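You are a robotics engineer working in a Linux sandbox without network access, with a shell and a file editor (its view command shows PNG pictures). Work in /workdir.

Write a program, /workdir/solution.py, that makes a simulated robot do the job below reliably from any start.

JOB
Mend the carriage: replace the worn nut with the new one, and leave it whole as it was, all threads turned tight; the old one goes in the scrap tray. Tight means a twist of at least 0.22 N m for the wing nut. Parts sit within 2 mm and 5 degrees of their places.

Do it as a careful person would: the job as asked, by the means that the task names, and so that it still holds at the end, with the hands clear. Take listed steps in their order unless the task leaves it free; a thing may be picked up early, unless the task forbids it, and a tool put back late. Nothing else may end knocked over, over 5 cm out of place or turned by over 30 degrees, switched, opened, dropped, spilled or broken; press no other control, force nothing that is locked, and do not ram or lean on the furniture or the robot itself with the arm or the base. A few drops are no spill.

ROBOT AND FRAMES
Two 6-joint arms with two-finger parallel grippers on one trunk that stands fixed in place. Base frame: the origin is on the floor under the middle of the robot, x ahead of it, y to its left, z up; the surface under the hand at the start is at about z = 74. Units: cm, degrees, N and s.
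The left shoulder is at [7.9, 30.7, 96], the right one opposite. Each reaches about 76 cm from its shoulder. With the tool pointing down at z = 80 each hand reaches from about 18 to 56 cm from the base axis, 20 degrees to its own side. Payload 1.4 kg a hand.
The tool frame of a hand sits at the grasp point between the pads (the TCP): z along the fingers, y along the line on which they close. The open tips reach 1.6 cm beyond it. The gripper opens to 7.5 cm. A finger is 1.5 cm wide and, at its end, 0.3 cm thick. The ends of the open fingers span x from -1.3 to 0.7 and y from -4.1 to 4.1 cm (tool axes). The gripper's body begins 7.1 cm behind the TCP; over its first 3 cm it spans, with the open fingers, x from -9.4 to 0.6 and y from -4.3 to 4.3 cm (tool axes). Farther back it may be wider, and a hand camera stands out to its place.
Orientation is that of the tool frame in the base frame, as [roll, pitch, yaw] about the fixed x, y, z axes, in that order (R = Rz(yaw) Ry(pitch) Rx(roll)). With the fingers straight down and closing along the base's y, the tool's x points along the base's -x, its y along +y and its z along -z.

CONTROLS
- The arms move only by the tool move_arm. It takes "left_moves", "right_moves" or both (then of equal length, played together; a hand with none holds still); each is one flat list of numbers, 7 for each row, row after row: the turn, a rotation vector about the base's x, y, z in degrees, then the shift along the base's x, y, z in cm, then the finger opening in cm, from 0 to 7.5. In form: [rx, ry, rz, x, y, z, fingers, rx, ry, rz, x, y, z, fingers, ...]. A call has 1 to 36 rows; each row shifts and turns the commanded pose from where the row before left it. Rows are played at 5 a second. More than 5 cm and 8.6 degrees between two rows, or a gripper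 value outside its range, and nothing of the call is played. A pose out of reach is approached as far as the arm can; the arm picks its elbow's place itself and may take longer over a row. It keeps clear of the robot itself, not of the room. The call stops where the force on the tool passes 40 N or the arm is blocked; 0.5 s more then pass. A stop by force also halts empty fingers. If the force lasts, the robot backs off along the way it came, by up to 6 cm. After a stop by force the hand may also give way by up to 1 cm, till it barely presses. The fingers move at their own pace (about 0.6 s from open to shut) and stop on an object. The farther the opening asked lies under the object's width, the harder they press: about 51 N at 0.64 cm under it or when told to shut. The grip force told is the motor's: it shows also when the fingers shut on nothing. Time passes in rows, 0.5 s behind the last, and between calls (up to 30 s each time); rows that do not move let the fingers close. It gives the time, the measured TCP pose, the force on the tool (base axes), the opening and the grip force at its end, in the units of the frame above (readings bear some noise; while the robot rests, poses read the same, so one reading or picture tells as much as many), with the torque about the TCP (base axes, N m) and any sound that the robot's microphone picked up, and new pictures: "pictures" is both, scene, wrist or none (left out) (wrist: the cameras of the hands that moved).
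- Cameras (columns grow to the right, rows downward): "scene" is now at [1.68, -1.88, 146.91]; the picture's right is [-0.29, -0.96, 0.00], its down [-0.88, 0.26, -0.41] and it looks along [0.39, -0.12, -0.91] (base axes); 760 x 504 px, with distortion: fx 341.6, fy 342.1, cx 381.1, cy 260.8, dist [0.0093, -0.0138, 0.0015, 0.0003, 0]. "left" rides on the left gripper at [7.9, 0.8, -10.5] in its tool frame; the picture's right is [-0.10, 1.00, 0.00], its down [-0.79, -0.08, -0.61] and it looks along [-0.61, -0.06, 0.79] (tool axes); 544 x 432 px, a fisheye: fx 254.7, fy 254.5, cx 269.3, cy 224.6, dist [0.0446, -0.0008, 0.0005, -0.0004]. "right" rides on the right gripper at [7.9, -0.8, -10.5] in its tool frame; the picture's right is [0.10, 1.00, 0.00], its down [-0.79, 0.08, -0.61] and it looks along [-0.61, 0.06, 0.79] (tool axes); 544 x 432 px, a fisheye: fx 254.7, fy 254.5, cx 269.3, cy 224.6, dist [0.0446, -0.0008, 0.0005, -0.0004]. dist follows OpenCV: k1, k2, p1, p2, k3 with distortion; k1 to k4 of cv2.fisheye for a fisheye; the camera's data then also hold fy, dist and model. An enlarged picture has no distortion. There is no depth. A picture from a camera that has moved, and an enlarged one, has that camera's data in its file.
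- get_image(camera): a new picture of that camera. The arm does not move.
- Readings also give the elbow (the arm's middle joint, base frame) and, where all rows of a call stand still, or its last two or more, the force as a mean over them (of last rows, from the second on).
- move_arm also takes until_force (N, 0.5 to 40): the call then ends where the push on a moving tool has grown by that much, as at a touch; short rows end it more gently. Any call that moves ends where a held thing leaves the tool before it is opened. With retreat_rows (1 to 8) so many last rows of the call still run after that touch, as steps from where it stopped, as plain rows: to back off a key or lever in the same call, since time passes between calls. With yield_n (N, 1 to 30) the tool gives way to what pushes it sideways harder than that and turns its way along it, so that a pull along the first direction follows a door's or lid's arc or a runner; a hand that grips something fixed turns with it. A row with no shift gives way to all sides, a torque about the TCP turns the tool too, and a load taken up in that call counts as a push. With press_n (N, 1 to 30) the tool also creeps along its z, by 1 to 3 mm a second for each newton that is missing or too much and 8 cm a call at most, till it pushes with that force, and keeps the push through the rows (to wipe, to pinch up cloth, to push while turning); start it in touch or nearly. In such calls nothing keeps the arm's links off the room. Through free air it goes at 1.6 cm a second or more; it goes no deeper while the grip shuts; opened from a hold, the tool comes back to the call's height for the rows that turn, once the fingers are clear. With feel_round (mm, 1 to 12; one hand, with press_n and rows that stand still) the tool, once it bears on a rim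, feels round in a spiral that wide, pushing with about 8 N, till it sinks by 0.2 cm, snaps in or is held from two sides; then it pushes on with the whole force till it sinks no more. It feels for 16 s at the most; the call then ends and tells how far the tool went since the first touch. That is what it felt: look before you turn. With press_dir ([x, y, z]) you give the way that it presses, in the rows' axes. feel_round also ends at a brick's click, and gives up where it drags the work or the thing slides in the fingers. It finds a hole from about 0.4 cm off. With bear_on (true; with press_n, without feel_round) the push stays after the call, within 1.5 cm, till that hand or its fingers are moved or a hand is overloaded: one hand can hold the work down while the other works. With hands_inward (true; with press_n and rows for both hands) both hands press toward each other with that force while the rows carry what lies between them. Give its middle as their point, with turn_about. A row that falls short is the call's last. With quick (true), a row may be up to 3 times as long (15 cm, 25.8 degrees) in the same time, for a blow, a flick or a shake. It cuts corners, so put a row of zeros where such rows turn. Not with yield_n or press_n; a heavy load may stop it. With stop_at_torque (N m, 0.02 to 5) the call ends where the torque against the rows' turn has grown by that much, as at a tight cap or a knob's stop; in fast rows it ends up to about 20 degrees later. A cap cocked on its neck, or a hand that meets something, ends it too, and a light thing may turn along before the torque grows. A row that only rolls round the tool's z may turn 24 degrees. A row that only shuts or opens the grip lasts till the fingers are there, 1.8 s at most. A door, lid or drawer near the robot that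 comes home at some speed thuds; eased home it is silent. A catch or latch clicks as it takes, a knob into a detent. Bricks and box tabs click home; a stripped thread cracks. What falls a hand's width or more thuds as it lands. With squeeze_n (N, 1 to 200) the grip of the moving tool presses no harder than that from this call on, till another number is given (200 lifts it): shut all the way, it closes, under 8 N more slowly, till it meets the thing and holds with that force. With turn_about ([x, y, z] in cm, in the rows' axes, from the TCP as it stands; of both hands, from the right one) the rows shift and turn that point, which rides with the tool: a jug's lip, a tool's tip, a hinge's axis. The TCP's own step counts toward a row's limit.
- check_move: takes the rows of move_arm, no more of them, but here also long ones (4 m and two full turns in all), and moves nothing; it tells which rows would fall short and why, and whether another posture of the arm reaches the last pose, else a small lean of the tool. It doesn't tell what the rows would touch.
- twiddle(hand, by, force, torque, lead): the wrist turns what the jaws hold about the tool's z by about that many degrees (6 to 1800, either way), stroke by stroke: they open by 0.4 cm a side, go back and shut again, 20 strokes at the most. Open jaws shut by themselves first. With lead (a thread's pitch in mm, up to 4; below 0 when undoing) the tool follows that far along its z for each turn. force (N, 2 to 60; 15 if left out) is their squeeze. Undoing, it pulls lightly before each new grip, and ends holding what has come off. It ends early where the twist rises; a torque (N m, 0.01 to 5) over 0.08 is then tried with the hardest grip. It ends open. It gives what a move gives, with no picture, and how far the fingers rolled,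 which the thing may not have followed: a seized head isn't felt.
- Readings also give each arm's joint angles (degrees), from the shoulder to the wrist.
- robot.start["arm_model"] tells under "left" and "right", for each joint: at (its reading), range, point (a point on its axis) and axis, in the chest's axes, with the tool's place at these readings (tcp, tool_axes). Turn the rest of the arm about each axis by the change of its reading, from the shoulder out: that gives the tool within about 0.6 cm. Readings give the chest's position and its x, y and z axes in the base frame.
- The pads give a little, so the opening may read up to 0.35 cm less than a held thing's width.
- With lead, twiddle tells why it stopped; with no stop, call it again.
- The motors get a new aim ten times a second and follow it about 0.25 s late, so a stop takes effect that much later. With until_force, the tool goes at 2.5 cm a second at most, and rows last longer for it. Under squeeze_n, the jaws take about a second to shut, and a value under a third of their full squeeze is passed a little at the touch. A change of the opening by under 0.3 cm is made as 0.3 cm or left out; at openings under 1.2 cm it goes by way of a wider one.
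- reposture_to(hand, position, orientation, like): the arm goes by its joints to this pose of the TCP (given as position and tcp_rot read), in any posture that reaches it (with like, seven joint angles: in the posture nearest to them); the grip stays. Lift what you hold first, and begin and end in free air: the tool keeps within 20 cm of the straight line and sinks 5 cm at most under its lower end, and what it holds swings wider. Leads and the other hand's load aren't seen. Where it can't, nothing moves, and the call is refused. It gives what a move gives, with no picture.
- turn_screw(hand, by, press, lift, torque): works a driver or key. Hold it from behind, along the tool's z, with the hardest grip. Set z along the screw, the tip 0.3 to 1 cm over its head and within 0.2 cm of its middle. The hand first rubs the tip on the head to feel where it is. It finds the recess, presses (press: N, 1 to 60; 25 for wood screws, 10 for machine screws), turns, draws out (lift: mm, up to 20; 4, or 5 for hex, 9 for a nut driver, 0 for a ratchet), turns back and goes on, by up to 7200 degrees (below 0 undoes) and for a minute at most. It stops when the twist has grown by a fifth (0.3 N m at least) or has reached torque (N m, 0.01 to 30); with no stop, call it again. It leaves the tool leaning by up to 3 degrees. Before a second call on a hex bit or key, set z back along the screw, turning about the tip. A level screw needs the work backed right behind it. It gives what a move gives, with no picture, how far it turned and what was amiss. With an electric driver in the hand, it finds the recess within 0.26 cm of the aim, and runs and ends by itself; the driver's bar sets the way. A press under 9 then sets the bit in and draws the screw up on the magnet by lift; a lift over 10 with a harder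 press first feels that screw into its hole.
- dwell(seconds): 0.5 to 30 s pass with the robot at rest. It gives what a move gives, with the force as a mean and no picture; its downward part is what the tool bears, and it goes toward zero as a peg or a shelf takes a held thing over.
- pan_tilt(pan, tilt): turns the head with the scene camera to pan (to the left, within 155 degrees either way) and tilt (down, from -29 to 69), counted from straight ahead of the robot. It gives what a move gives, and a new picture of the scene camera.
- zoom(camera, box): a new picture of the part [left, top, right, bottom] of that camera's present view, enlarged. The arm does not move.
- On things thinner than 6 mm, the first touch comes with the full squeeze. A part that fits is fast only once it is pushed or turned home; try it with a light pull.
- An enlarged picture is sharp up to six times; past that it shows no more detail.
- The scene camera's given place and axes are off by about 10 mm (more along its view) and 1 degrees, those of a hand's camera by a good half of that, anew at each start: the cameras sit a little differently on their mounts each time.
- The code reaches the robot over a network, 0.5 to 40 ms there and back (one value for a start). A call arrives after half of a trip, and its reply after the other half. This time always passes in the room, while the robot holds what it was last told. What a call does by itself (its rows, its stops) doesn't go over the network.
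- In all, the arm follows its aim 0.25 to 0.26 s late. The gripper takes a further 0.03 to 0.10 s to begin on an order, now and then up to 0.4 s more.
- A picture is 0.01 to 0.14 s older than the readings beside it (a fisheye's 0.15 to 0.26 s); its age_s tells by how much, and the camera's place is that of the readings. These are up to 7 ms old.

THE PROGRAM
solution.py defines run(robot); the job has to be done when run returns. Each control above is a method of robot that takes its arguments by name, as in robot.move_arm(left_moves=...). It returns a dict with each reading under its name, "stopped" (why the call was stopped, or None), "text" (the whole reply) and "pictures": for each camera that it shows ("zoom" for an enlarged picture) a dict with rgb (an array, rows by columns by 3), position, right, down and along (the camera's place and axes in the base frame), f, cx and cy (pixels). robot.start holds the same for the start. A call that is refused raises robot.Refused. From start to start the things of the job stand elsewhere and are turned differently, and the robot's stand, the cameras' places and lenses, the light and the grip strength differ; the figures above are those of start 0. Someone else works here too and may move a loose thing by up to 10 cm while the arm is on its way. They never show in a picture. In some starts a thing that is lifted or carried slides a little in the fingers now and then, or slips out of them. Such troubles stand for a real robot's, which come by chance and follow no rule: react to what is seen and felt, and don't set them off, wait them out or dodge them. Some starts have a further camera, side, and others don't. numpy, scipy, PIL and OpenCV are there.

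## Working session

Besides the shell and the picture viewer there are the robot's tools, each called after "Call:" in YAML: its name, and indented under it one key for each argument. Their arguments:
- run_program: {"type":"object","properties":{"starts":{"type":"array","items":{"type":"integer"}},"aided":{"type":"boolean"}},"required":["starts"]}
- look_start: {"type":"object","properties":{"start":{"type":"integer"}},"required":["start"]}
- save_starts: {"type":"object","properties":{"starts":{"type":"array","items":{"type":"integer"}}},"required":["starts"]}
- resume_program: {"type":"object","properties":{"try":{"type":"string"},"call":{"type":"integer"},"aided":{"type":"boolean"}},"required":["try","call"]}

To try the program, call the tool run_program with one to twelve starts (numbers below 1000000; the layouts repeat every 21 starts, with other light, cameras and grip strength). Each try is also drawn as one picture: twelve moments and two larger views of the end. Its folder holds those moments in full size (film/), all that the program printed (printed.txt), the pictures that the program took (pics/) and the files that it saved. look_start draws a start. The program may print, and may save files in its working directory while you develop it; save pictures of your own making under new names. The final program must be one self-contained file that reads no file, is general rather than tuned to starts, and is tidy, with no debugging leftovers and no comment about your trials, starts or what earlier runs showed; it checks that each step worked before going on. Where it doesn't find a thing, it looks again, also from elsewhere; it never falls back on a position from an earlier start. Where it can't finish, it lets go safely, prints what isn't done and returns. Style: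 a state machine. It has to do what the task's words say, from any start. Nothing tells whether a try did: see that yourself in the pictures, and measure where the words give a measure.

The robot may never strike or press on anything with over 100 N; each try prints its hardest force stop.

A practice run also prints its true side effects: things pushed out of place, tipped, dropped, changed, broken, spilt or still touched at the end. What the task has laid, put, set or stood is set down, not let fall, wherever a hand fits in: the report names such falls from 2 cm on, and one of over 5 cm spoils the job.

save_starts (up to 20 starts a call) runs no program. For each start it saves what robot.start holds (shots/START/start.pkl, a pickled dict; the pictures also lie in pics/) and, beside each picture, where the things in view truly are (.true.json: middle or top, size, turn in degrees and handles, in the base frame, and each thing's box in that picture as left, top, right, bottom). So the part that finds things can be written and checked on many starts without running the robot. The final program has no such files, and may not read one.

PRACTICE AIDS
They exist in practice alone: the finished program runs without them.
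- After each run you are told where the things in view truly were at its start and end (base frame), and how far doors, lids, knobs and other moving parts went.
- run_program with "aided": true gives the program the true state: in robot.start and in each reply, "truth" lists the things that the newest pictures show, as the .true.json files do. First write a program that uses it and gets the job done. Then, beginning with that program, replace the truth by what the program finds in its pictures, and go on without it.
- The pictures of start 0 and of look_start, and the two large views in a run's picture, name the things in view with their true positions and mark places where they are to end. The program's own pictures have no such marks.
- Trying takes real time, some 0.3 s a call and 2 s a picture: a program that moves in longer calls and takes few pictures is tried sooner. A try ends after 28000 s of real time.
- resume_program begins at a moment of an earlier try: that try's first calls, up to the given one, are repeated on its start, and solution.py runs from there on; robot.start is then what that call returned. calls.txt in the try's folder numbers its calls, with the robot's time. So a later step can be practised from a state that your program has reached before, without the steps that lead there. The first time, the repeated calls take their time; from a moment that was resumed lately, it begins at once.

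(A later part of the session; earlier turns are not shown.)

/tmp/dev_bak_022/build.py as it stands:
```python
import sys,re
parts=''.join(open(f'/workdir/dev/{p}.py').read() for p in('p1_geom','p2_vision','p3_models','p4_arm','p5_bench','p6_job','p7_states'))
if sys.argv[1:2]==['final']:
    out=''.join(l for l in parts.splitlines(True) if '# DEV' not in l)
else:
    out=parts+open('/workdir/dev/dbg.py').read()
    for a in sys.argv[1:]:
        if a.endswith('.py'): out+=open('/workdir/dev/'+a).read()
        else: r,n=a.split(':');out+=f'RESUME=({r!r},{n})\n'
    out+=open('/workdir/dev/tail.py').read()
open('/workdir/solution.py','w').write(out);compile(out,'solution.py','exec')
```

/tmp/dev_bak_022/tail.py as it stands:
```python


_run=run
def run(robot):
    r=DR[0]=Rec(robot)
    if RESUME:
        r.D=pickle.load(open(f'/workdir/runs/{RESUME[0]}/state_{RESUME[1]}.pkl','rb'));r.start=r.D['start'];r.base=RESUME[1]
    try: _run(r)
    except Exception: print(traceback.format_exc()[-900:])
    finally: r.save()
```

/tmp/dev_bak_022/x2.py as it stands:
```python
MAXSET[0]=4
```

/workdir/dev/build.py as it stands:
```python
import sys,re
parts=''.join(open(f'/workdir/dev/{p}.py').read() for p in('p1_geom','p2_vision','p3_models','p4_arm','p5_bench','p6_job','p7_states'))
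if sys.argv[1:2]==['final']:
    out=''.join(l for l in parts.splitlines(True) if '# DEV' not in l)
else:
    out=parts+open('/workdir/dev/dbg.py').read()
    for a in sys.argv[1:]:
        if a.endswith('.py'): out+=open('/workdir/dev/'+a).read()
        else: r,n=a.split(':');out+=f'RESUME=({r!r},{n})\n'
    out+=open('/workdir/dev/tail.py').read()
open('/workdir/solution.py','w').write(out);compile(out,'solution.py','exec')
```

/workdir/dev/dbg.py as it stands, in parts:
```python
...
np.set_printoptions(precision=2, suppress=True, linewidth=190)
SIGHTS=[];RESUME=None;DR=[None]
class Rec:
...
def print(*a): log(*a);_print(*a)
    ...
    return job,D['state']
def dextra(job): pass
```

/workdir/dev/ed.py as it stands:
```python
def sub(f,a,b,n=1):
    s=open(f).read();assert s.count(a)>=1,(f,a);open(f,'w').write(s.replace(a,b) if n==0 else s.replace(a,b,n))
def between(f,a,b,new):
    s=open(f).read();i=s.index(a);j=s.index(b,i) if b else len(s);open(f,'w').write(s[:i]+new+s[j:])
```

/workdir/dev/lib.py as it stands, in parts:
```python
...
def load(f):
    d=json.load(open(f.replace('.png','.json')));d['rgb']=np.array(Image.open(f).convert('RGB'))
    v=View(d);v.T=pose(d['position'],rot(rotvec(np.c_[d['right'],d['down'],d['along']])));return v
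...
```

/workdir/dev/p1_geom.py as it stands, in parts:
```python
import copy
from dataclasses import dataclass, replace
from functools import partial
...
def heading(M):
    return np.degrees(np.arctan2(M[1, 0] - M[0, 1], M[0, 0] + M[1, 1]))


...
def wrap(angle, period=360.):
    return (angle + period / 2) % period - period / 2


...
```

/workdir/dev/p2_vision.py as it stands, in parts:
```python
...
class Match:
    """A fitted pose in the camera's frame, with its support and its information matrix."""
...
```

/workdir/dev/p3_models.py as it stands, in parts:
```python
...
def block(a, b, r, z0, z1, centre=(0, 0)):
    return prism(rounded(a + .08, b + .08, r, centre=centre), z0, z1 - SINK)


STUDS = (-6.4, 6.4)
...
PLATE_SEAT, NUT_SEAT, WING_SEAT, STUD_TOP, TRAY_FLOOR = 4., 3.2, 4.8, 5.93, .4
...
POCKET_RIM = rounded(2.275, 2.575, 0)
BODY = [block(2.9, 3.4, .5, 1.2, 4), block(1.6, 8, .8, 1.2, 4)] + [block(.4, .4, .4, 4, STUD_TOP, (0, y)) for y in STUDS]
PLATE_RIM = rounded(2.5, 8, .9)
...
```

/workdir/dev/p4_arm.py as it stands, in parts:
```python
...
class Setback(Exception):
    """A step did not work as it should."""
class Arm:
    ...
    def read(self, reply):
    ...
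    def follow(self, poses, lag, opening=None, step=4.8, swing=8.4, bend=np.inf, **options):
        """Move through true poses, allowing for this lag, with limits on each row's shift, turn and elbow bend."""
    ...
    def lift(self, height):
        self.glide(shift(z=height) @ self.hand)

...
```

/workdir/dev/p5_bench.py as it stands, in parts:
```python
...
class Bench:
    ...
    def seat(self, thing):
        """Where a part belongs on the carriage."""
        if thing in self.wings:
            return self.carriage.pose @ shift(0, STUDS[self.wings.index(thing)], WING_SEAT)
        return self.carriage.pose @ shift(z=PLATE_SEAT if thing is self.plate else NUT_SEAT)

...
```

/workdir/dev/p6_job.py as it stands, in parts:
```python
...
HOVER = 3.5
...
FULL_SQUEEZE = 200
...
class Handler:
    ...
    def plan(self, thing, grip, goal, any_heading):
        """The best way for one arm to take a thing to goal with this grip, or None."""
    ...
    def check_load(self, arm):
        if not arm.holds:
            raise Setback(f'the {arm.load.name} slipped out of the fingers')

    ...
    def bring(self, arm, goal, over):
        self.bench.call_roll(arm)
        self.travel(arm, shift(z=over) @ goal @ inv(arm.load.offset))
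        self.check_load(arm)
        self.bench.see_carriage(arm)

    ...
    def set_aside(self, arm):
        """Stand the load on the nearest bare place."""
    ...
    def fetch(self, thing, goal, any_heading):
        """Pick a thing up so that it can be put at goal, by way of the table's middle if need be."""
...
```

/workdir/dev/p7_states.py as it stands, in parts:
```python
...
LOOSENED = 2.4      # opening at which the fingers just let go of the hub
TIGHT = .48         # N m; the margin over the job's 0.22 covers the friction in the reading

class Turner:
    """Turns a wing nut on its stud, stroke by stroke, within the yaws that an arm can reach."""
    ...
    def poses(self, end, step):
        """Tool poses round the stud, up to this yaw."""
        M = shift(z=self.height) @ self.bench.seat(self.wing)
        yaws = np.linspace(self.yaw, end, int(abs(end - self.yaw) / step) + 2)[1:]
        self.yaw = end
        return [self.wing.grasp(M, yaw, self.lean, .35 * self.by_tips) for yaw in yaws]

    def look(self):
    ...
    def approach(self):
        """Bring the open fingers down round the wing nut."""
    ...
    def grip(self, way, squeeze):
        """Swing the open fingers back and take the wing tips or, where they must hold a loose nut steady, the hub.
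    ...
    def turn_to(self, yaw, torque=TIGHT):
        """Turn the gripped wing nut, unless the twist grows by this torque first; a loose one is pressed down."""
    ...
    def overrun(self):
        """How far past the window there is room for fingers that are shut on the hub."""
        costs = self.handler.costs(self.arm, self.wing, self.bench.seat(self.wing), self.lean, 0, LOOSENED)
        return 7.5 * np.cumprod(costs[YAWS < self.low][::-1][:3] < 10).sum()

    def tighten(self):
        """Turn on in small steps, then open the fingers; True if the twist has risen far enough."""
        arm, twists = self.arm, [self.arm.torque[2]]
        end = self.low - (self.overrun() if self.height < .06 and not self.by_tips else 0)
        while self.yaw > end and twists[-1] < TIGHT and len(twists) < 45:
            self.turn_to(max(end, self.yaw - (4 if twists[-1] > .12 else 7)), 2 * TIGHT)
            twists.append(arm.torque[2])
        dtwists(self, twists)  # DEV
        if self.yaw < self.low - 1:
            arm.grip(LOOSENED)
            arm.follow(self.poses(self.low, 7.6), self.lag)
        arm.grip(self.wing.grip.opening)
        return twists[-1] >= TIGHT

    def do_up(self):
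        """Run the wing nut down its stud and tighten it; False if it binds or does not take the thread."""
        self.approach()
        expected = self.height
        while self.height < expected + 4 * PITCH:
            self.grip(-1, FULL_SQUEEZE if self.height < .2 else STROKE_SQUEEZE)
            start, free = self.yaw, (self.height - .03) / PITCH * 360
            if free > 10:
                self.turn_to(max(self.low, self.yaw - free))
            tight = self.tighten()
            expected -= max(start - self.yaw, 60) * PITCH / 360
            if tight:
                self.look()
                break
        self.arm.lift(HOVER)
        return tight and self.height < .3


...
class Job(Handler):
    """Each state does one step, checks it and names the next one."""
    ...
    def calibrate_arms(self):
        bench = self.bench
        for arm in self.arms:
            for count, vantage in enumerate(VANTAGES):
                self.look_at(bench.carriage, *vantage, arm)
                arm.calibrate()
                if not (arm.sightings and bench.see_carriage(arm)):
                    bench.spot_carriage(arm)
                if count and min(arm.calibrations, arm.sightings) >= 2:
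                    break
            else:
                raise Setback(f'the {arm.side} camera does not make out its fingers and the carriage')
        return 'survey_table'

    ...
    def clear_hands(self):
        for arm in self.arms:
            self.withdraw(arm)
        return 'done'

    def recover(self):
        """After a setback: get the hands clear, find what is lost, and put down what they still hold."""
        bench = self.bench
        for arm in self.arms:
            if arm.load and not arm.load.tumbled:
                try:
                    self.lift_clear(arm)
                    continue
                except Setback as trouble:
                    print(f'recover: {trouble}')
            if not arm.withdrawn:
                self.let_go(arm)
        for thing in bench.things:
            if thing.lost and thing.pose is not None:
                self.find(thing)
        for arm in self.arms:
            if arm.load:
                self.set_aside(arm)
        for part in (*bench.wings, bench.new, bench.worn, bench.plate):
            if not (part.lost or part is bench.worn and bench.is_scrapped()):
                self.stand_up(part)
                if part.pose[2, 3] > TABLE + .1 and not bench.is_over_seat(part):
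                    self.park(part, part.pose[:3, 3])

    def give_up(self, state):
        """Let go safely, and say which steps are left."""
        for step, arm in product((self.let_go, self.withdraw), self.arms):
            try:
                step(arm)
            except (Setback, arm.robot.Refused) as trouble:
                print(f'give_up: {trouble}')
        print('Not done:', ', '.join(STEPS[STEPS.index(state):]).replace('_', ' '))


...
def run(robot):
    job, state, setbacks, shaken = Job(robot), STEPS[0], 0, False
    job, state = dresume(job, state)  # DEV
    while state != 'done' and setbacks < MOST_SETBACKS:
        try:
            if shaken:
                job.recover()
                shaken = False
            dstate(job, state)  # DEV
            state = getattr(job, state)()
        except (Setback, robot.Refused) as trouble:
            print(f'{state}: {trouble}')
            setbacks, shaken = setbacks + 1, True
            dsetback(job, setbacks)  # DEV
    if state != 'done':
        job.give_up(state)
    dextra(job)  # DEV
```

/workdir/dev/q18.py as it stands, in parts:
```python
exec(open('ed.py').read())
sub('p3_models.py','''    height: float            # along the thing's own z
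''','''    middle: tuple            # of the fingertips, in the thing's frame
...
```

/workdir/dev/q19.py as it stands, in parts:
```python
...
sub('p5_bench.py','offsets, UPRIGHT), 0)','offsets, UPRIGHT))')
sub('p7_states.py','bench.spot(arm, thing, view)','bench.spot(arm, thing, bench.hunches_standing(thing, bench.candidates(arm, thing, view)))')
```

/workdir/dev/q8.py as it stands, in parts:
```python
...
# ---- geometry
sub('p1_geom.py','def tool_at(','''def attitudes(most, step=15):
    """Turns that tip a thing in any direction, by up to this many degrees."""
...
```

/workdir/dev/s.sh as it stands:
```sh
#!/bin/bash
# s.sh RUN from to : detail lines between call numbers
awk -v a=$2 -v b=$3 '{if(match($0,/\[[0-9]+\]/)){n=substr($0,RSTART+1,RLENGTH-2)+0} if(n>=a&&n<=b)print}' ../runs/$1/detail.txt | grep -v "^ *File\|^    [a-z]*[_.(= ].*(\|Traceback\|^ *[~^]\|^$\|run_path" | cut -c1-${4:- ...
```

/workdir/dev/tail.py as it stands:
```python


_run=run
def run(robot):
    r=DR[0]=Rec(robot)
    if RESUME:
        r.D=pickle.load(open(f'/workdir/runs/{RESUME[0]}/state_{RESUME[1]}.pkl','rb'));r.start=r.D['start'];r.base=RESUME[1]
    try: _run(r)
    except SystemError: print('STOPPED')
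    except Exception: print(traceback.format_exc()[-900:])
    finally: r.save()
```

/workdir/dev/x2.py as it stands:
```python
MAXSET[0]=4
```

```bash
cd /workdir/dev; python3 - <<'E'
exec(open('ed.py').read())
sub('p7_states.py','''        arm, twists = self.arm, [self.arm.torque[2]]
        end = self.low - (self.overrun() if self.height < .06 and not self.by_tips else 0)
        while self.yaw > end and twists[-1] < TIGHT and len(twists) < 45:
            self.turn_to(max(end, self.yaw - (4 if twists[-1] > .12 else 7)), 2 * TIGHT)
            twists.append(arm.torque[2])
''','''        arm, twists, tight = self.arm, [self.arm.torque[2]], False
        end = self.low - (self.overrun() if self.height < .06 and not self.by_tips else 0)
        while self.yaw > end and not tight and len(twists) < 45:
            self.turn_to(max(end, self.yaw - (4 if twists[-1] > .12 else 7)), 2 * TIGHT)
            twists.append(arm.torque[2])
            tight = np.mean(twists[-2:]) >= TIGHT
''')
sub('p7_states.py','''        return twists[-1] >= TIGHT
''','''        return tight
''')
sub('p7_states.py','TIGHT = .48 ','TIGHT = .46 ')
E
python3 - <<'E'
import pickle,glob,numpy as np
for d in sorted(glob.glob('/workdir/runs/054*')+glob.glob('/workdir/runs/043*')+glob.glob('/workdir/runs/032*')):
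    log=pickle.load(open(d+'/log.pkl','rb'))
    print(d[-8:],[round(np.percentile([r[s+'_gripper_force'] for n,kw,r in log if s+'_gripper_force' in r and r[s+'_gripper_force']>36]+[0],80)) for s in('left','right')],end='; ')
E
./s.sh 054_start330 2260 2290 190; ./s.sh 054_start324 405 440 190;  ./s.sh 054_start334 480 510 190
```

```text
start189 [0, 51]; start190 [51, 51]; start191 [50, 50]; start192 [57, 57]; start193 [55, 55]; start194 [53, 53]; start195 [0, 0]; start198 [60, 60]; start200 [53, 53]; start203 [54, 54]; start204 [50, 50]; start206 [52, 52]; start195 [59, 59]; start210 [0, 51]; start212 [50, 50]; start214 [55, 55]; start215 [53, 53]; start217 [59, 59]; start219 [60, 60]; start221 [53, 53]; start223 [51, 51]; start225 [50, 50]; start227 [52, 0]; start229 [52, 52]; start315 [0, 51]; start317 [50, 50]; start319 [55, 55]; start320 [53, 53]; start321 [59, 59]; start324 [60, 60]; start326 [53, 53]; start328 [51, 51]; start330 [50, 50]; start332 [52, 52]; start333 [60, 60]; start334 [52, 52];   [2260] r wing nut 136 0.71 [ 0.03 -6.39  4.84] h90.6 t1.5  [([53.5, 0.6, 79.9], 1.0, 0)]
PLAN wing nut (3.01, 'left', 12, -9, '[53.97 13.19 79.5 ] h-105.0 t0.0')
  [2266] l carriage 60 1.00 off [-0.31 -0.38 -0.56  0.09 -0.31 -0.32]
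  [2267] wing nut: nothing
  [2268] wing nut: nothing
put_on_wing_nuts: the wing nut is not where it was
  TB look < pick < fetch < put_on_wing_nuts < run
  at call 2268
  [2275] l wing nut 37 0.21 [0.   6.4  5.05] h55.7 t0.1  [([53.5, 0.6, 79.9], 1.0, 0)]
  [2275] l wing nut 34 0.24 [-0.17  6.46  4.59] h53.6 t0.4  [([53.5, 0.6, 79.9], 1.0, 0)]
  [2276] l wing nut 164 0.92 [ 5.42 19.07 -0.05] h-88.3 t0.2  [([58.9, 26.1, 75.1], 2.0, 0)]
  [2277] l wing nut 55 0.28 [  1.33 -27.53   0.07] h-84.9 t0.1  [([53.5, 0.6, 79.9], 1.0, 0)]
  [2278] l wing nut 5 0.09 [ 10.67 -35.88  -0.13] h173.1 t0.1  [([53.5, 0.6, 79.9], 1.0, 0)]
  [2279] l wing nut 6 0.15 [  9.75 -41.27   0.05] h-126.8 t0.0  [([53.5, 0.6, 79.9], 1.0, 0)]
  [2280] l wing nut 165 0.89 [ 5.42 19.07 -0.04] h-88.7 t0.4  [([58.9, 26.1, 75.1], 2.0, 0)]
  [2281] l wing nut 106 0.56 [  2.1  -26.62   2.7 ] h-130.6 t155.5  [([53.5, 0.6, 79.9], 1.0, 0)]
  [2282] l wing nut 55 0.32 [-4.41  9.81  0.91] h-162.4 t2.8  [([58.9, 26.1, 75.1], 2.0, 0)]
STATE put_on_wing_nuts call 2282 t 3241.6 cpu 161
PLAN wing nut (3.99, 'left', 18, -1, '[53.97 13.19 79.5 ] h-105.0 t0.0')
  [2286] l wing nut 154 0.89 [ 5.38 19.08 -0.  ] h-89.3 t0.6  [([58.9, 26.1, 75.1], 2.0, 0)]
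  [2289] l wing nut 139 0.78 [ 5.37 19.    0.  ] h-89.4 t0.4  [([58.9, 26.1, 75.1], 2.0, 0)]
  [406] l worn nut 40 0.93 [-18.25 -14.58   0.15] h-22.9 t0.9 held, slid [ 0.37  0.91 -0.28 -0.04  0.01 -0.01] [([35.4, 2.1, 76.0], -113.0, 0)]
  [412] l worn nut 61 1.00 [-18.11 -14.85   0.14] h-23.0 t0.2  [([35.4, 2.1, 76.0], -113.0, 0)]
PLAN worn nut (3.15, 'right', 12, 45, '[ 58.41 -21.42  74.4 ] h-52.0 t0.0')
  [418] r worn nut 1 0.02 [-17.48 -14.24   0.  ] h-23.0 t0.0  [([29.4, 8.0, 76.0], -113.0, 0)]
  [419] r worn nut 5 0.09 [-20.56 -12.39   0.  ] h-15.0 t0.1  [([29.4, 8.0, 76.0], -113.0, 0)]
scrap_worn_nut: the worn nut is not where it was
  TB look < pick < fetch < scrap_worn_nut < run
  at call 419
  [426] r worn nut 57 0.98 [-24.03  -8.96   0.1 ] h-112.1 t0.5  [([29.4, 8.0, 76.0], -113.0, 0)]
  [427] r worn nut 58 1.00 [-24.03  -9.05   0.23] h-122.2 t0.5  [([29.4, 8.0, 76.0], -113.0, 0)]
STATE scrap_worn_nut call 427 t 665.1 cpu 30
PLAN worn nut (3.22, 'right', 12, 52, '[ 58.41 -21.42  74.4 ] h-158.7 t0.0')
  [430] r worn nut 59 1.00 [-24.03  -8.85   0.17] h-121.9 t0.3  [([29.4, 8.0, 76.0], -113.0, 0)]
  [433] r worn nut 60 0.97 [-24.15  -8.92  -0.02] h-130.1 t0.3  [([29.4, 8.0, 76.0], -113.0, 0)]
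  [483] l new nut 98 0.91 [ 0.   -0.05  3.25] h0.0 t0.2  [([48.5, -3.1, 79.2], 89.0, 0)]
STATE put_on_plate call 483 t 763.4 cpu 33
PLAN keeper plate (3.79, 'right', 12, 91, '[47.71 -1.72 78.  ] h1.1 t0.0')
  [488] r carriage 182 0.99 off [ 0.28  0.17  0.01 -0.03  0.3   0.05]
  [489] r keeper plate 3 0.02 [-11.94  -0.22  -0.01] h0.9 t0.0  [([32.3, -10.1, 74.4], -90.0, 0)]
  [490] r keeper plate 5 0.04 [-12.86   2.32   0.  ] h-9.6 t0.1  [([32.3, -10.1, 74.4], -90.0, 0)]
put_on_plate: the keeper plate is not where it was
  TB look < pick < fetch < put_on_seat < put_on_plate < run
  at call 490
  [497] r keeper plate 52 0.47 [-0.86 -0.3   3.62] h2.1 t4.0  [([32.3, -10.1, 74.4], -90.0, 0)]
  [498] r keeper plate 116 1.00 [-16.13  -7.1   -0.01] h0.2 t0.2  [([32.3, -10.1, 74.4], -90.0, 0)]
STATE put_on_plate call 498 t 781.1 cpu 35
PLAN keeper plate (3.78, 'right', 12, 91, '[47.71 -1.72 78.  ] h1.1 t0.0')
  [502] r keeper plate 135 0.99 [-16.12  -7.05  -0.05] h0.2 t0.2  [([32.3, -10.1, 74.4], -90.0, 0)]
  [505] r keeper plate 134 0.99 [-16.24  -6.96  -0.02] h0.2 t0.3  [([32.3, -10.1, 74.4], -90.0, 0)]
```

```bash
cd /workdir/dev; for f in ../runs/054*/detail.txt ../runs/043*/detail.txt ../runs/032*/detail.txt; do grep -B3 -m1 "STATE put_on_plate" $f | grep "new nut" | grep -v INSERT | sed 's/held, slid \[[^]]*\]//' | awk -v f=${f:8:12} '{a=a" | "$0} END{print f, a}' | tr -s ' ' | cut -c1-200; done; ./s.sh 054_start330 540 571 200
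```

```text
054_start315 | [457] r new nut 64 0.83 [-0.11 -0.06 3.5 ] h0.2 t5.9 [([48.6, -7.9, 79.4], -89.0, 6)] | [464] r new nut 99 0.91 [-0.01 0.06 3.25] h1.1 t0.1 [([48.5, -7.9, 79.2], -89.0, 0)]
054_start317 | [462] l new nut 61 0.84 [-0.09 -0.08 3.52] h-0.0 t5.8 [([48.6, -2.9, 79.4], -90.0, 6)] | [469] l new nut 98 0.88 [ 0.04 -0.09 3.25] h1.9 t0.1 [([48.6, -3.1, 79.2], -90.0, 0)]
054_start319 | [485] l new nut 70 1.00 [-0.08 0.03 3.5 ] h179.4 t5.3 [([48.6, 11.9, 79.4], -91.0, 5)] | [492] l new nut 104 0.99 [-0.02 -0.01 3.19] h179.7 t0.1 [([48.5, 12.0, 79.2], -90.0, 0)]
054_start320 | [449] l new nut 64 0.91 [-0.05 0.11 3.54] h180.0 t6.2 [([48.7, 1.9, 79.4], -91.0, 6)] | [456] l new nut 104 0.96 [ 0.04 -0.03 3.25] h-179.9 t0.1 [([48.5, 2.0, 79.2], -90.0, 0)]
054_start321 | [460] l new nut 69 0.84 [-0.11 -0.07 3.55] h0.1 t6.5 [([48.6, 12.1, 79.4], -90.0, 7)] | [467] l new nut 99 0.91 [ 0. -0.08 3.25] h0.6 t0.1 [([48.5, 11.9, 79.2], -91.0, 0)]
054_start324 | [509] l new nut 67 0.97 [-0.04 0.01 3.52] h0.0 t5.8 [([53.6, 16.8, 79.4], 90.0, 6)] | [516] l new nut 98 0.91 [0.01 0.03 3.19] h0.2 t0.3 [([53.5, 17.0, 79.2], 90.0, 0)]
054_start326 | [566] l new nut 66 0.94 [-0.06 0.15 3.53] h179.8 t5.9 [([53.6, 16.9, 79.4], 90.0, 6)] | [573] l new nut 105 0.98 [-0.02 0.03 3.18] h-179.1 t0.2 [([53.5, 17.1, 79.2], 90.0, 0)]
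054_start328 | [456] l new nut 68 0.96 [-0.05 0.03 3.48] h-179.8 t4.4 [([48.6, 1.8, 79.4], -90.0, 5)] | [463] l new nut 103 0.97 [-0.03 -0.04 3.21] h-178.9 t0.1 [([48.5, 2.0, 79.2], -90.0, 0)]
054_start330 | [564] l new nut 64 0.88 [-0.08 0.11 3.54] h-0.1 t6.2 [([53.6, 6.9, 79.4], 90.0, 6)] | [571] l new nut 106 0.99 [ 0.02 -0.06 3.24] h0.5 t0.1 [([53.5, 6.9, 79.2], 90.0, 0)]
054_start332 | [602] l new nut 64 0.86 [-0.07 0.1 3.54] h-0.5 t5.8 [([53.6, 11.9, 79.4], 90.0, 6)] | [609] l new nut 105 0.98 [ 0.01 -0.05 3.24] h0.7 t0.1 [([53.5, 12.0, 79.2], 90.0, 0)]
054_start333 | [467] l new nut 60 0.85 [-0.07 0.11 3.54] h-0.1 t6.3 [([48.6, 11.9, 79.4], 90.0, 6)] | [474] l new nut 105 0.97 [0.03 0.03 3.23] h0.5 t0.1 [([48.5, 12.0, 79.2], 90.0, 0)]
054_start334 | [476] l new nut 62 0.85 [-0.09 0.02 3.49] h-0.4 t5.4 [([48.6, -3.2, 79.4], 89.0, 5)] | [483] l new nut 98 0.91 [ 0. -0.05 3.25] h0.0 t0.2 [([48.5, -3.1, 79.2], 89.0, 0)]
043_start195 | [462] l new nut 61 0.85 [-0.11 -0.09 3.55] h0.4 t6.1 [([48.6, 12.1, 79.4], -90.0, 6)] | [469] l new nut 101 0.94 [ 0.02 -0.08 3.23] h-2.2 t0.1 [([48.5, 11.9, 79.2], -91.0, 0)]
043_start210 | [441] r new nut 71 0.87 [-0.1 -0.09 3.5 ] h0.2 t6.0 [([48.6, -7.9, 79.4], -89.0, 6)] | [448] r new nut 101 0.91 [0.01 0.04 3.24] h-2.3 t0.1 [([48.5, -8.0, 79.2], -89.0, 0)]
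043_start212 | [450] l new nut 64 0.84 [-0.11 -0.1 3.56] h0.6 t6.1 [([48.6, -2.9, 79.4], -90.0, 6)] | [457] l new nut 107 0.98 [ 0. -0.07 3.25] h-0.6 t0.2 [([48.5, -3.1, 79.2], -91.0, 0)]
043_start214 | [493] l new nut 70 0.96 [-0.03 0.1 3.47] h179.9 t5.1 [([48.6, 11.9, 79.4], -90.0, 5)] | [500] l new nut 108 1.00 [0.02 0.07 3.21] h-179.8 t0.3 [([48.5, 12.1, 79.2], -90.0, 0)]
043_start215 | [813] r new nut 65 0.87 [-0.1 -0.08 3.53] h-179.9 t5.7 [([48.6, 2.1, 79.4], -90.0, 6)] | [820] r new nut 108 0.99 [0. 0.04 3.25] h179.3 t0.1 [([48.5, 2.1, 79.2], -90.0, 0)]
043_start217 | [467] l new nut 67 0.93 [-0.11 -0.12 3.57] h-0.2 t6.6 [([48.6, 12.1, 79.4], 90.0, 7)] | [474] l new nut 106 0.99 [-0.01 -0.08 3.22] h-0.1 t0.1 [([48.5, 11.9, 79.2], 90.0, 0)]
043_start219 | [487] l new nut 68 0.96 [-0.07 0.09 3.49] h0.7 t5.3 [([53.6, 16.9, 79.4], 91.0, 5)] | [494] l new nut 98 0.92 [-0.02 0.08 3.18] h0.7 t0.2 [([53.5, 17.1, 79.2], 91.0, 0)]
043_start221 | [575] l new nut 65 0.96 [-0.04 -0.13 3.62] h-1.0 t5.9 [([53.6, 17.1, 79.5], -88.0, 6)] | [582] l new nut 100 0.94 [-0. -0.05 3.18] h2.1 t0.3 [([53.5, 17.0, 79.2], -88.0, 0)]
043_start223 | [464] l new nut 67 0.96 [-0.02 0.01 3.5 ] h-179.8 t5.0 [([48.6, 1.8, 79.4], -90.0, 5)] | [471] l new nut 103 0.97 [ 0.04 -0.06 3.24] h-179.4 t0.1 [([48.5, 1.9, 79.2], -90.0, 0)]
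043_start225 | [547] l new nut 68 0.94 [-0.12 0.07 3.51] h-0.6 t5.7 [([53.6, 6.9, 79.4], 90.0, 6)] | [554] l new nut 108 0.99 [ 0.05 -0.05 3.22] h1.1 t0.0 [([53.5, 6.9, 79.2], 90.0, 0)]
043_start227 
043_start229 | [445] l new nut 63 0.88 [-0.07 0.11 3.48] h-0.8 t5.4 [([48.6, -3.1, 79.4], 89.0, 5)] | [452] l new nut 99 0.91 [ 0.04 -0.04 3.24] h-1.7 t0.1 [([48.5, -3.1, 79.2], 90.0, 0)]
032_start189 | [462] r new nut 72 0.87 [-0.11 -0.15 3.51] h-0.5 t6.4 [([48.6, -7.9, 79.4], -89.0, 6)] | [469] r new nut 102 0.94 [-0.04 -0.02 3.24] h0.3 t0.1 [([48.5, -8.0, 79.2], -89.0, 0)]
032_start190 | [587] l new nut 72 0.88 [-0.09 0.08 3.5 ] h-0.3 t6.2 [([48.6, -8.2, 79.4], -91.0, 6)] | [594] l new nut 106 0.98 [ 0.03 -0.04 3.23] h-0.0 t0.2 [([48.5, -8.1, 79.2], -90.0, 0)]
032_start191 | [431] l new nut 74 0.94 [0.07 0.14 3.53] h0.3 t6.2 [([48.4, -3.1, 79.4], 92.0, 7)] | [438] l new nut 103 0.97 [ 0.02 -0.09 3.18] h0.4 t0.8 [([48.5, -3.1, 79.2], 92.0, 0)]
032_start192 | [446] l new nut 64 0.89 [-0.09 0.14 3.5 ] h179.2 t5.6 [([48.6, -3.0, 79.4], -91.0, 6)] | [453] l new nut 108 0.99 [0.01 0.02 3.24] h-179.7 t0.1 [([48.5, -3.0, 79.2], -90.0, 0)]
032_start193 | [457] l new nut 69 0.99 [-0.09 0.11 3.53] h-0.3 t6.0 [([48.6, 11.9, 79.4], -90.0, 6)] | [464] l new nut 104 0.96 [-0.04 0.05 3.2 ] h-0.0 t0.2 [([48.5, 12.0, 79.2], -90.0, 0)]
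032_start194 | [446] l new nut 107 0.99 [ 0.01 -0.07 3.22] h0.5 t0.1 [([48.5, 1.9, 79.2], -90.0, 0)]
032_start195 
032_start198 | [485] l new nut 96 0.91 [-0.01 0.09 3.19] h179.5 t0.2 [([53.5, 17.1, 79.2], 90.0, 0)]
032_start200 | [602] l new nut 65 0.97 [-0. 0.03 3.42] h-2.2 t3.7 [([53.6, 16.9, 79.3], 88.0, 4)] | [609] l new nut 102 0.95 [ 0. -0.06 3.19] h-1.7 t0.3 [([53.5, 17.0, 79.2], 88.0, 0)]
032_start203 | [438] l new nut 67 0.92 [-0.08 0.01 3.56] h-179.6 t6.5 [([48.7, 1.8, 79.4], -90.0, 7)] | [445] l new nut 104 0.96 [-0.04 0.04 3.22] h-179.7 t0.1 [([48.5, 2.0, 79.2], -90.0, 0)]
032_start204 | [583] l new nut 65 0.88 [-0.12 0.03 3.52] h-0.3 t5.8 [([53.6, 6.8, 79.4], 90.0, 6)] | [590] l new nut 107 1.00 [-0. -0.05 3.24] h0.1 t0.1 [([53.5, 6.9, 79.2], 90.0, 0)]
032_start206 | [567] l new nut 67 0.93 [-0.09 0.1 3.52] h-0.1 t5.6 [([53.6, 11.9, 79.4], 90.0, 6)] | [574] l new nut 103 0.97 [-0.02 0.02 3.21] h0.6 t0.1 [([53.5, 12.0, 79.2], 90.0, 0)]
  [546] l new nut 68 0.93 [-0.33  0.26  5.04] h-0.2 t0.9 held, slid [ 0.1   0.03  0.04 -0.01  0.01  0.01] [([53.2, 7.2, 80.9], 90.0, 1)]
  [546] INSERT new nut [-3.57 -4.52 -0.12 -0.33  0.26  1.8 ] lag [-0.56  0.69 -1.11] F [-2.5, 1.2, -3.7] [([53.2, 7.2, 80.9], 90.0, 1)]
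  [550] l new nut 65 0.89 [0.32 0.25 4.75] h0.2 t5.9 held, slid [-0.01 -0.02  0.01 -0.    0.    0.  ] [([54.1, 7.1, 80.6], 90.0, 6)]
  [550] INSERT new nut [-0.4  -0.21  0.23  0.34  0.24  1.57] lag [-0.19  0.66 -1.01] F [-0.8, 1.0, -2.7] [([54.1, 7.1, 80.6], 90.0, 6)]
  [554] l new nut 64 0.89 [-0.09  0.27  4.56] h0.3 t6.8 held, slid [ 0.12 -0.06  0.07  0.    0.01 -0.  ] [([53.7, 7.1, 80.4], 90.0, 7)]
  [554] INSERT new nut [ 0.28  0.32  0.26 -0.06  0.23  1.34] lag [-0.23  0.7  -0.96] F [-0.6, 0.4, -1.9] [([53.7, 7.1, 80.4], 90.0, 7)]
  [564] l new nut 64 0.88 [-0.08  0.11  3.54] h-0.1 t6.2 held, slid [ 0.03 -0.03 -0.18 -0.01  0.01  0.01] [([53.6, 6.9, 79.4], 90.0, 6)]
  [564] INSERT new nut [ 4.52  4.18 -0.09 -0.08  0.11  0.34] lag [-0.01  0.71  0.1 ] F [1.0, 0.2, 1.4] [([53.6, 6.9, 79.4], 90.0, 6)]
  [571] l new nut 106 0.99 [ 0.02 -0.06  3.24] h0.5 t0.1  [([53.5, 6.9, 79.2], 90.0, 0)]
STATE put_on_plate call 571 t 891.6 cpu 36
PLAN keeper plate (5.72, 'left', 18, -93, '[53.64  6.8  78.  ] h-3.0 t0.0')
```

```bash
cd /workdir/dev; python3 - <<'E'
exec(open('ed.py').read())
sub('p1_geom.py','import copy\n','''"""Mend the carriage: replace its worn nut, which goes in the scrap tray, and tighten both wing nuts again.

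Every part is found by fitting its edges to the pictures of the hands' cameras. The carriage is fixed, so
each sighting of it also corrects the arm's idea of where its hand is. The job is a state machine (see Job
and run): a step that fails its check raises a Setback, the robot recovers, and the step is taken again.
"""
import copy
''')
sub('p3_models.py','''BODY = [block(2.9, 3.4, .5, 1.2, 4), block(1.6, 8, .8, 1.2, 4)] + [block(.4, .4, .4, 4, STUD_TOP, (0, y)) for y in STUDS]''',
'''BODY = [block(2.9, 3.4, .5, 1.2, 4), block(1.6, 8, .8, 1.2, 4)] \\
    + [block(.4, .4, .4, 4, STUD_TOP, (0, y)) for y in STUDS]''')
sub('p7_states.py','''        except (Setback, robot.Refused) as trouble:
            print(f'{state}: {trouble}')''','''        except Exception as trouble:    # a refused call or a failed fit is a setback like any other
            print(f'{state}: {trouble}')''')
sub('dbg.py','SIGHTS=[];','class SystemError(BaseException): pass\nSIGHTS=[];')
E
python3 build.py final; cd ..; awk 'length>120{print FILENAME": "FNR": "length}' solution.py; python3 -m pyflakes solution.py 2>&1 | head; python3 - <<'E'
import ast,collections
src=open('/workdir/solution.py').read();t=ast.parse(src)
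use=collections.Counter()
for n in ast.walk(t):
    if isinstance(n,ast.Name) and isinstance(n.ctx,ast.Load): use[n.id]+=1
    if isinstance(n,ast.Attribute) and isinstance(n.ctx,ast.Load): use[n.attr]+=1
    if isinstance(n,ast.Constant) and isinstance(n.value,str): use[n.value]+=1
for n in ast.walk(t):
    if isinstance(n,(ast.FunctionDef,ast.ClassDef)) and not use[n.name] and not n.name.startswith('__'): print('unused def',n.name)
    if isinstance(n,ast.Name) and isinstance(n.ctx,ast.Store) and not use[n.id]: print('unused name',n.id,n.lineno)
    if isinstance(n,ast.Attribute) and isinstance(n.ctx,ast.Store) and not use[n.attr]: print('unused attr',n.attr,n.lineno)
    if isinstance(n,ast.FunctionDef):
        loc={m.id for m in ast.walk(n) if isinstance(m,ast.Name) and isinstance(m.ctx,ast.Load)}
        for a in n.args.args:
            if a.arg not in loc and a.arg!='self': print('unused arg',n.name,a.arg)
        for m in ast.walk(n):
            if isinstance(m,ast.Name) and isinstance(m.ctx,ast.Store) and m.id not in loc and m.id!='_': print('unused local',n.name,m.id)
    if isinstance(n,(ast.Import,ast.ImportFrom)):
        for a in n.names:
            if not use[a.asname or a.name]: print('unused import',a.name)
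print(len(src.splitlines()))
E
grep -n "match = Match" -A2 solution.py
```

```text
python3.13: No module named pyflakes
unused arg plate_edges eye
unused def run
1871
406:    match = Match(M, good.sum(), good.mean(), information)
407-    return match
408-
```

```bash
cd /workdir/dev; python3 - <<'E'
exec(open('ed.py').read())
sub('p2_vision.py','''    match = Match(M, good.sum(), good.mean(), information)
    match.debug = (view, points, good)  # DEV
    return match
''','''    return dmatch(Match(M, good.sum(), good.mean(), information), view, points, good)  # DEV
    return Match(M, good.sum(), good.mean(), information)
''')
sub('dbg.py','def dextra(job): pass','def dextra(job): pass\ndef dmatch(m,*a): m.debug=a;return m')
sub('p7_states.py','''        for arm in self.arms:
            if arm.load:
                self.set_aside(arm)
        for part in''','''        for arm in self.arms:
            self.unload(arm)
        for part in''')
sub('p7_states.py','''    def recover(self):''','''    def unload(self, arm):
        if arm.load:
            self.check_load(arm)
            self.set_aside(arm)

    def recover(self):''')
sub('p7_states.py','''        for step, arm in product((self.let_go, self.withdraw), self.arms):
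            try:
                step(arm)
            except (Setback, arm.robot.Refused) as trouble:''','''        for step, arm in product((self.unload, self.let_go, self.withdraw), self.arms):
            try:
                step(arm)
            except Exception as trouble:''')
E
cat > x10.py <<'E'
def dextra(job):
    if not all(job.tight): return
    for wing in job.bench.wings:
        t=Turner(job,wing);t.approach();t.grip(-1,FULL_SQUEEZE);h=heading(wing.pose);y=t.yaw;by=t.by_tips
        tw=[]
        while t.yaw>t.low-(15 if not by else 0) and len(tw)<25 and np.mean(([0,0]+tw)[-2:])<.3:
            t.turn_to(t.yaw-2.5,1.);tw.append(t.arm.torque[2])
        turned=y-t.yaw
        t.arm.grip(2.4 if not by else 5.4);t.arm.follow(t.poses(y,7.6),t.lag);t.arm.grip(5.4);t.look();t.arm.lift(HOVER)
        print('RECHECK','tips' if by else 'hub',f'hand {turned:.0f} nut {wrap(h-heading(wing.pose),180):.1f}',' '.join(f'{x*100:.0f}' for x in tw))
    job.clear_hands()
E
cat > x11.py <<'E'
MOST_SETBACKS=1
def failing(job):
    b=job.bench;plan=job.fetch(b.plate,b.seat(b.plate),False);job.bring(plan.arm,plan.goal,5);raise Setback('test')
Job.put_on_plate=failing
E
python3 build.py x11.py 054_start334:483; echo
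```

```text
(no output)
```

Call:
resume_program:
  try: "054_start334"
  call: 483
  aided: true

```text
start 334: the program ran to its end; ended at 783 s after 12 calls; force stops 0; side effects: none; picture: runs/056_start334/film.png
truly, at the start (base frame, cm): new nut middle [61.3, 17.4, 76.0], turned 74.0 degrees; keeper plate middle [48.5, -3.0, 78.4], turned -90.0 degrees; wing nut middle [48.5, 3.4, 79.9], turned -90.0 degrees; wing nut middle [48.5, -9.4, 79.9], turned -90.0 degrees; worn nut middle [48.5, -3.0, 79.2], turned -90.0 degrees; scrap tray top [51.0, -39.0, 74.4], turned -93.0 degrees; scrap tray middle [51.0, -39.0, 75.4], turned -93.0 degrees
truly, at the end (base frame, cm): new nut middle [48.5, -3.1, 79.2], turned 89.0 degrees; keeper plate middle [32.3, -10.1, 74.4], turned -90.0 degrees; wing nut middle [48.2, 13.7, 75.1], turned -16.0 degrees; wing nut middle [49.2, -19.2, 75.1], turned -171.0 degrees; worn nut middle [51.5, -39.2, 76.4], turned -133.0 degrees; scrap tray top [51.0, -39.0, 74.4], turned -93.0 degrees; scrap tray middle [51.0, -39.0, 75.4], turned -93.0 degrees
put_on_plate: the keeper plate is not where it was
  at call 7
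Not done: put on plate, put on wing nuts, check scrap tray, clear hands
```

```bash
cd /workdir/dev; python3 build.py x11.py 054_start333:474; echo
```

```text
(no output)
```

Call:
resume_program:
  try: "054_start333"
  call: 474
  aided: true

```text
start 333: the program ran to its end; ended at 782 s after 47 calls; force stops 0; side effects: none; picture: runs/057_start333/film.png
truly, at the start (base frame, cm): new nut middle [60.4, 13.3, 76.0], turned 80.0 degrees; keeper plate middle [48.5, 12.0, 78.4], turned -90.0 degrees; wing nut middle [48.5, 18.4, 79.9], turned -90.0 degrees; worn nut middle [48.5, 12.0, 79.2], turned -90.0 degrees; scrap tray top [51.0, -24.0, 74.4], turned -93.0 degrees; scrap tray middle [51.0, -24.0, 75.4], turned -93.0 degrees
truly, at the end (base frame, cm): new nut middle [48.5, 12.0, 79.2], turned 90.0 degrees; keeper plate middle [36.7, 11.7, 74.4], turned -90.0 degrees; wing nut middle [48.7, 29.4, 75.1], turned -1.0 degrees; wing nut middle [48.5, -5.3, 75.1], turned -39.0 degrees; worn nut middle [52.0, -24.0, 76.4], turned -127.0 degrees; scrap tray top [51.0, -24.0, 74.4], turned -93.0 degrees; scrap tray middle [51.0, -24.0, 75.4], turned -93.0 degrees
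put_on_plate: test
  at call 22
Not done: put on plate, put on wing nuts, check scrap tray, clear hands
```

```bash
cd /workdir/dev; mkdir -p bak/057 && cp p*.py bak/057/; python3 build.py x2.py x10.py
```

```text
(no output)
```

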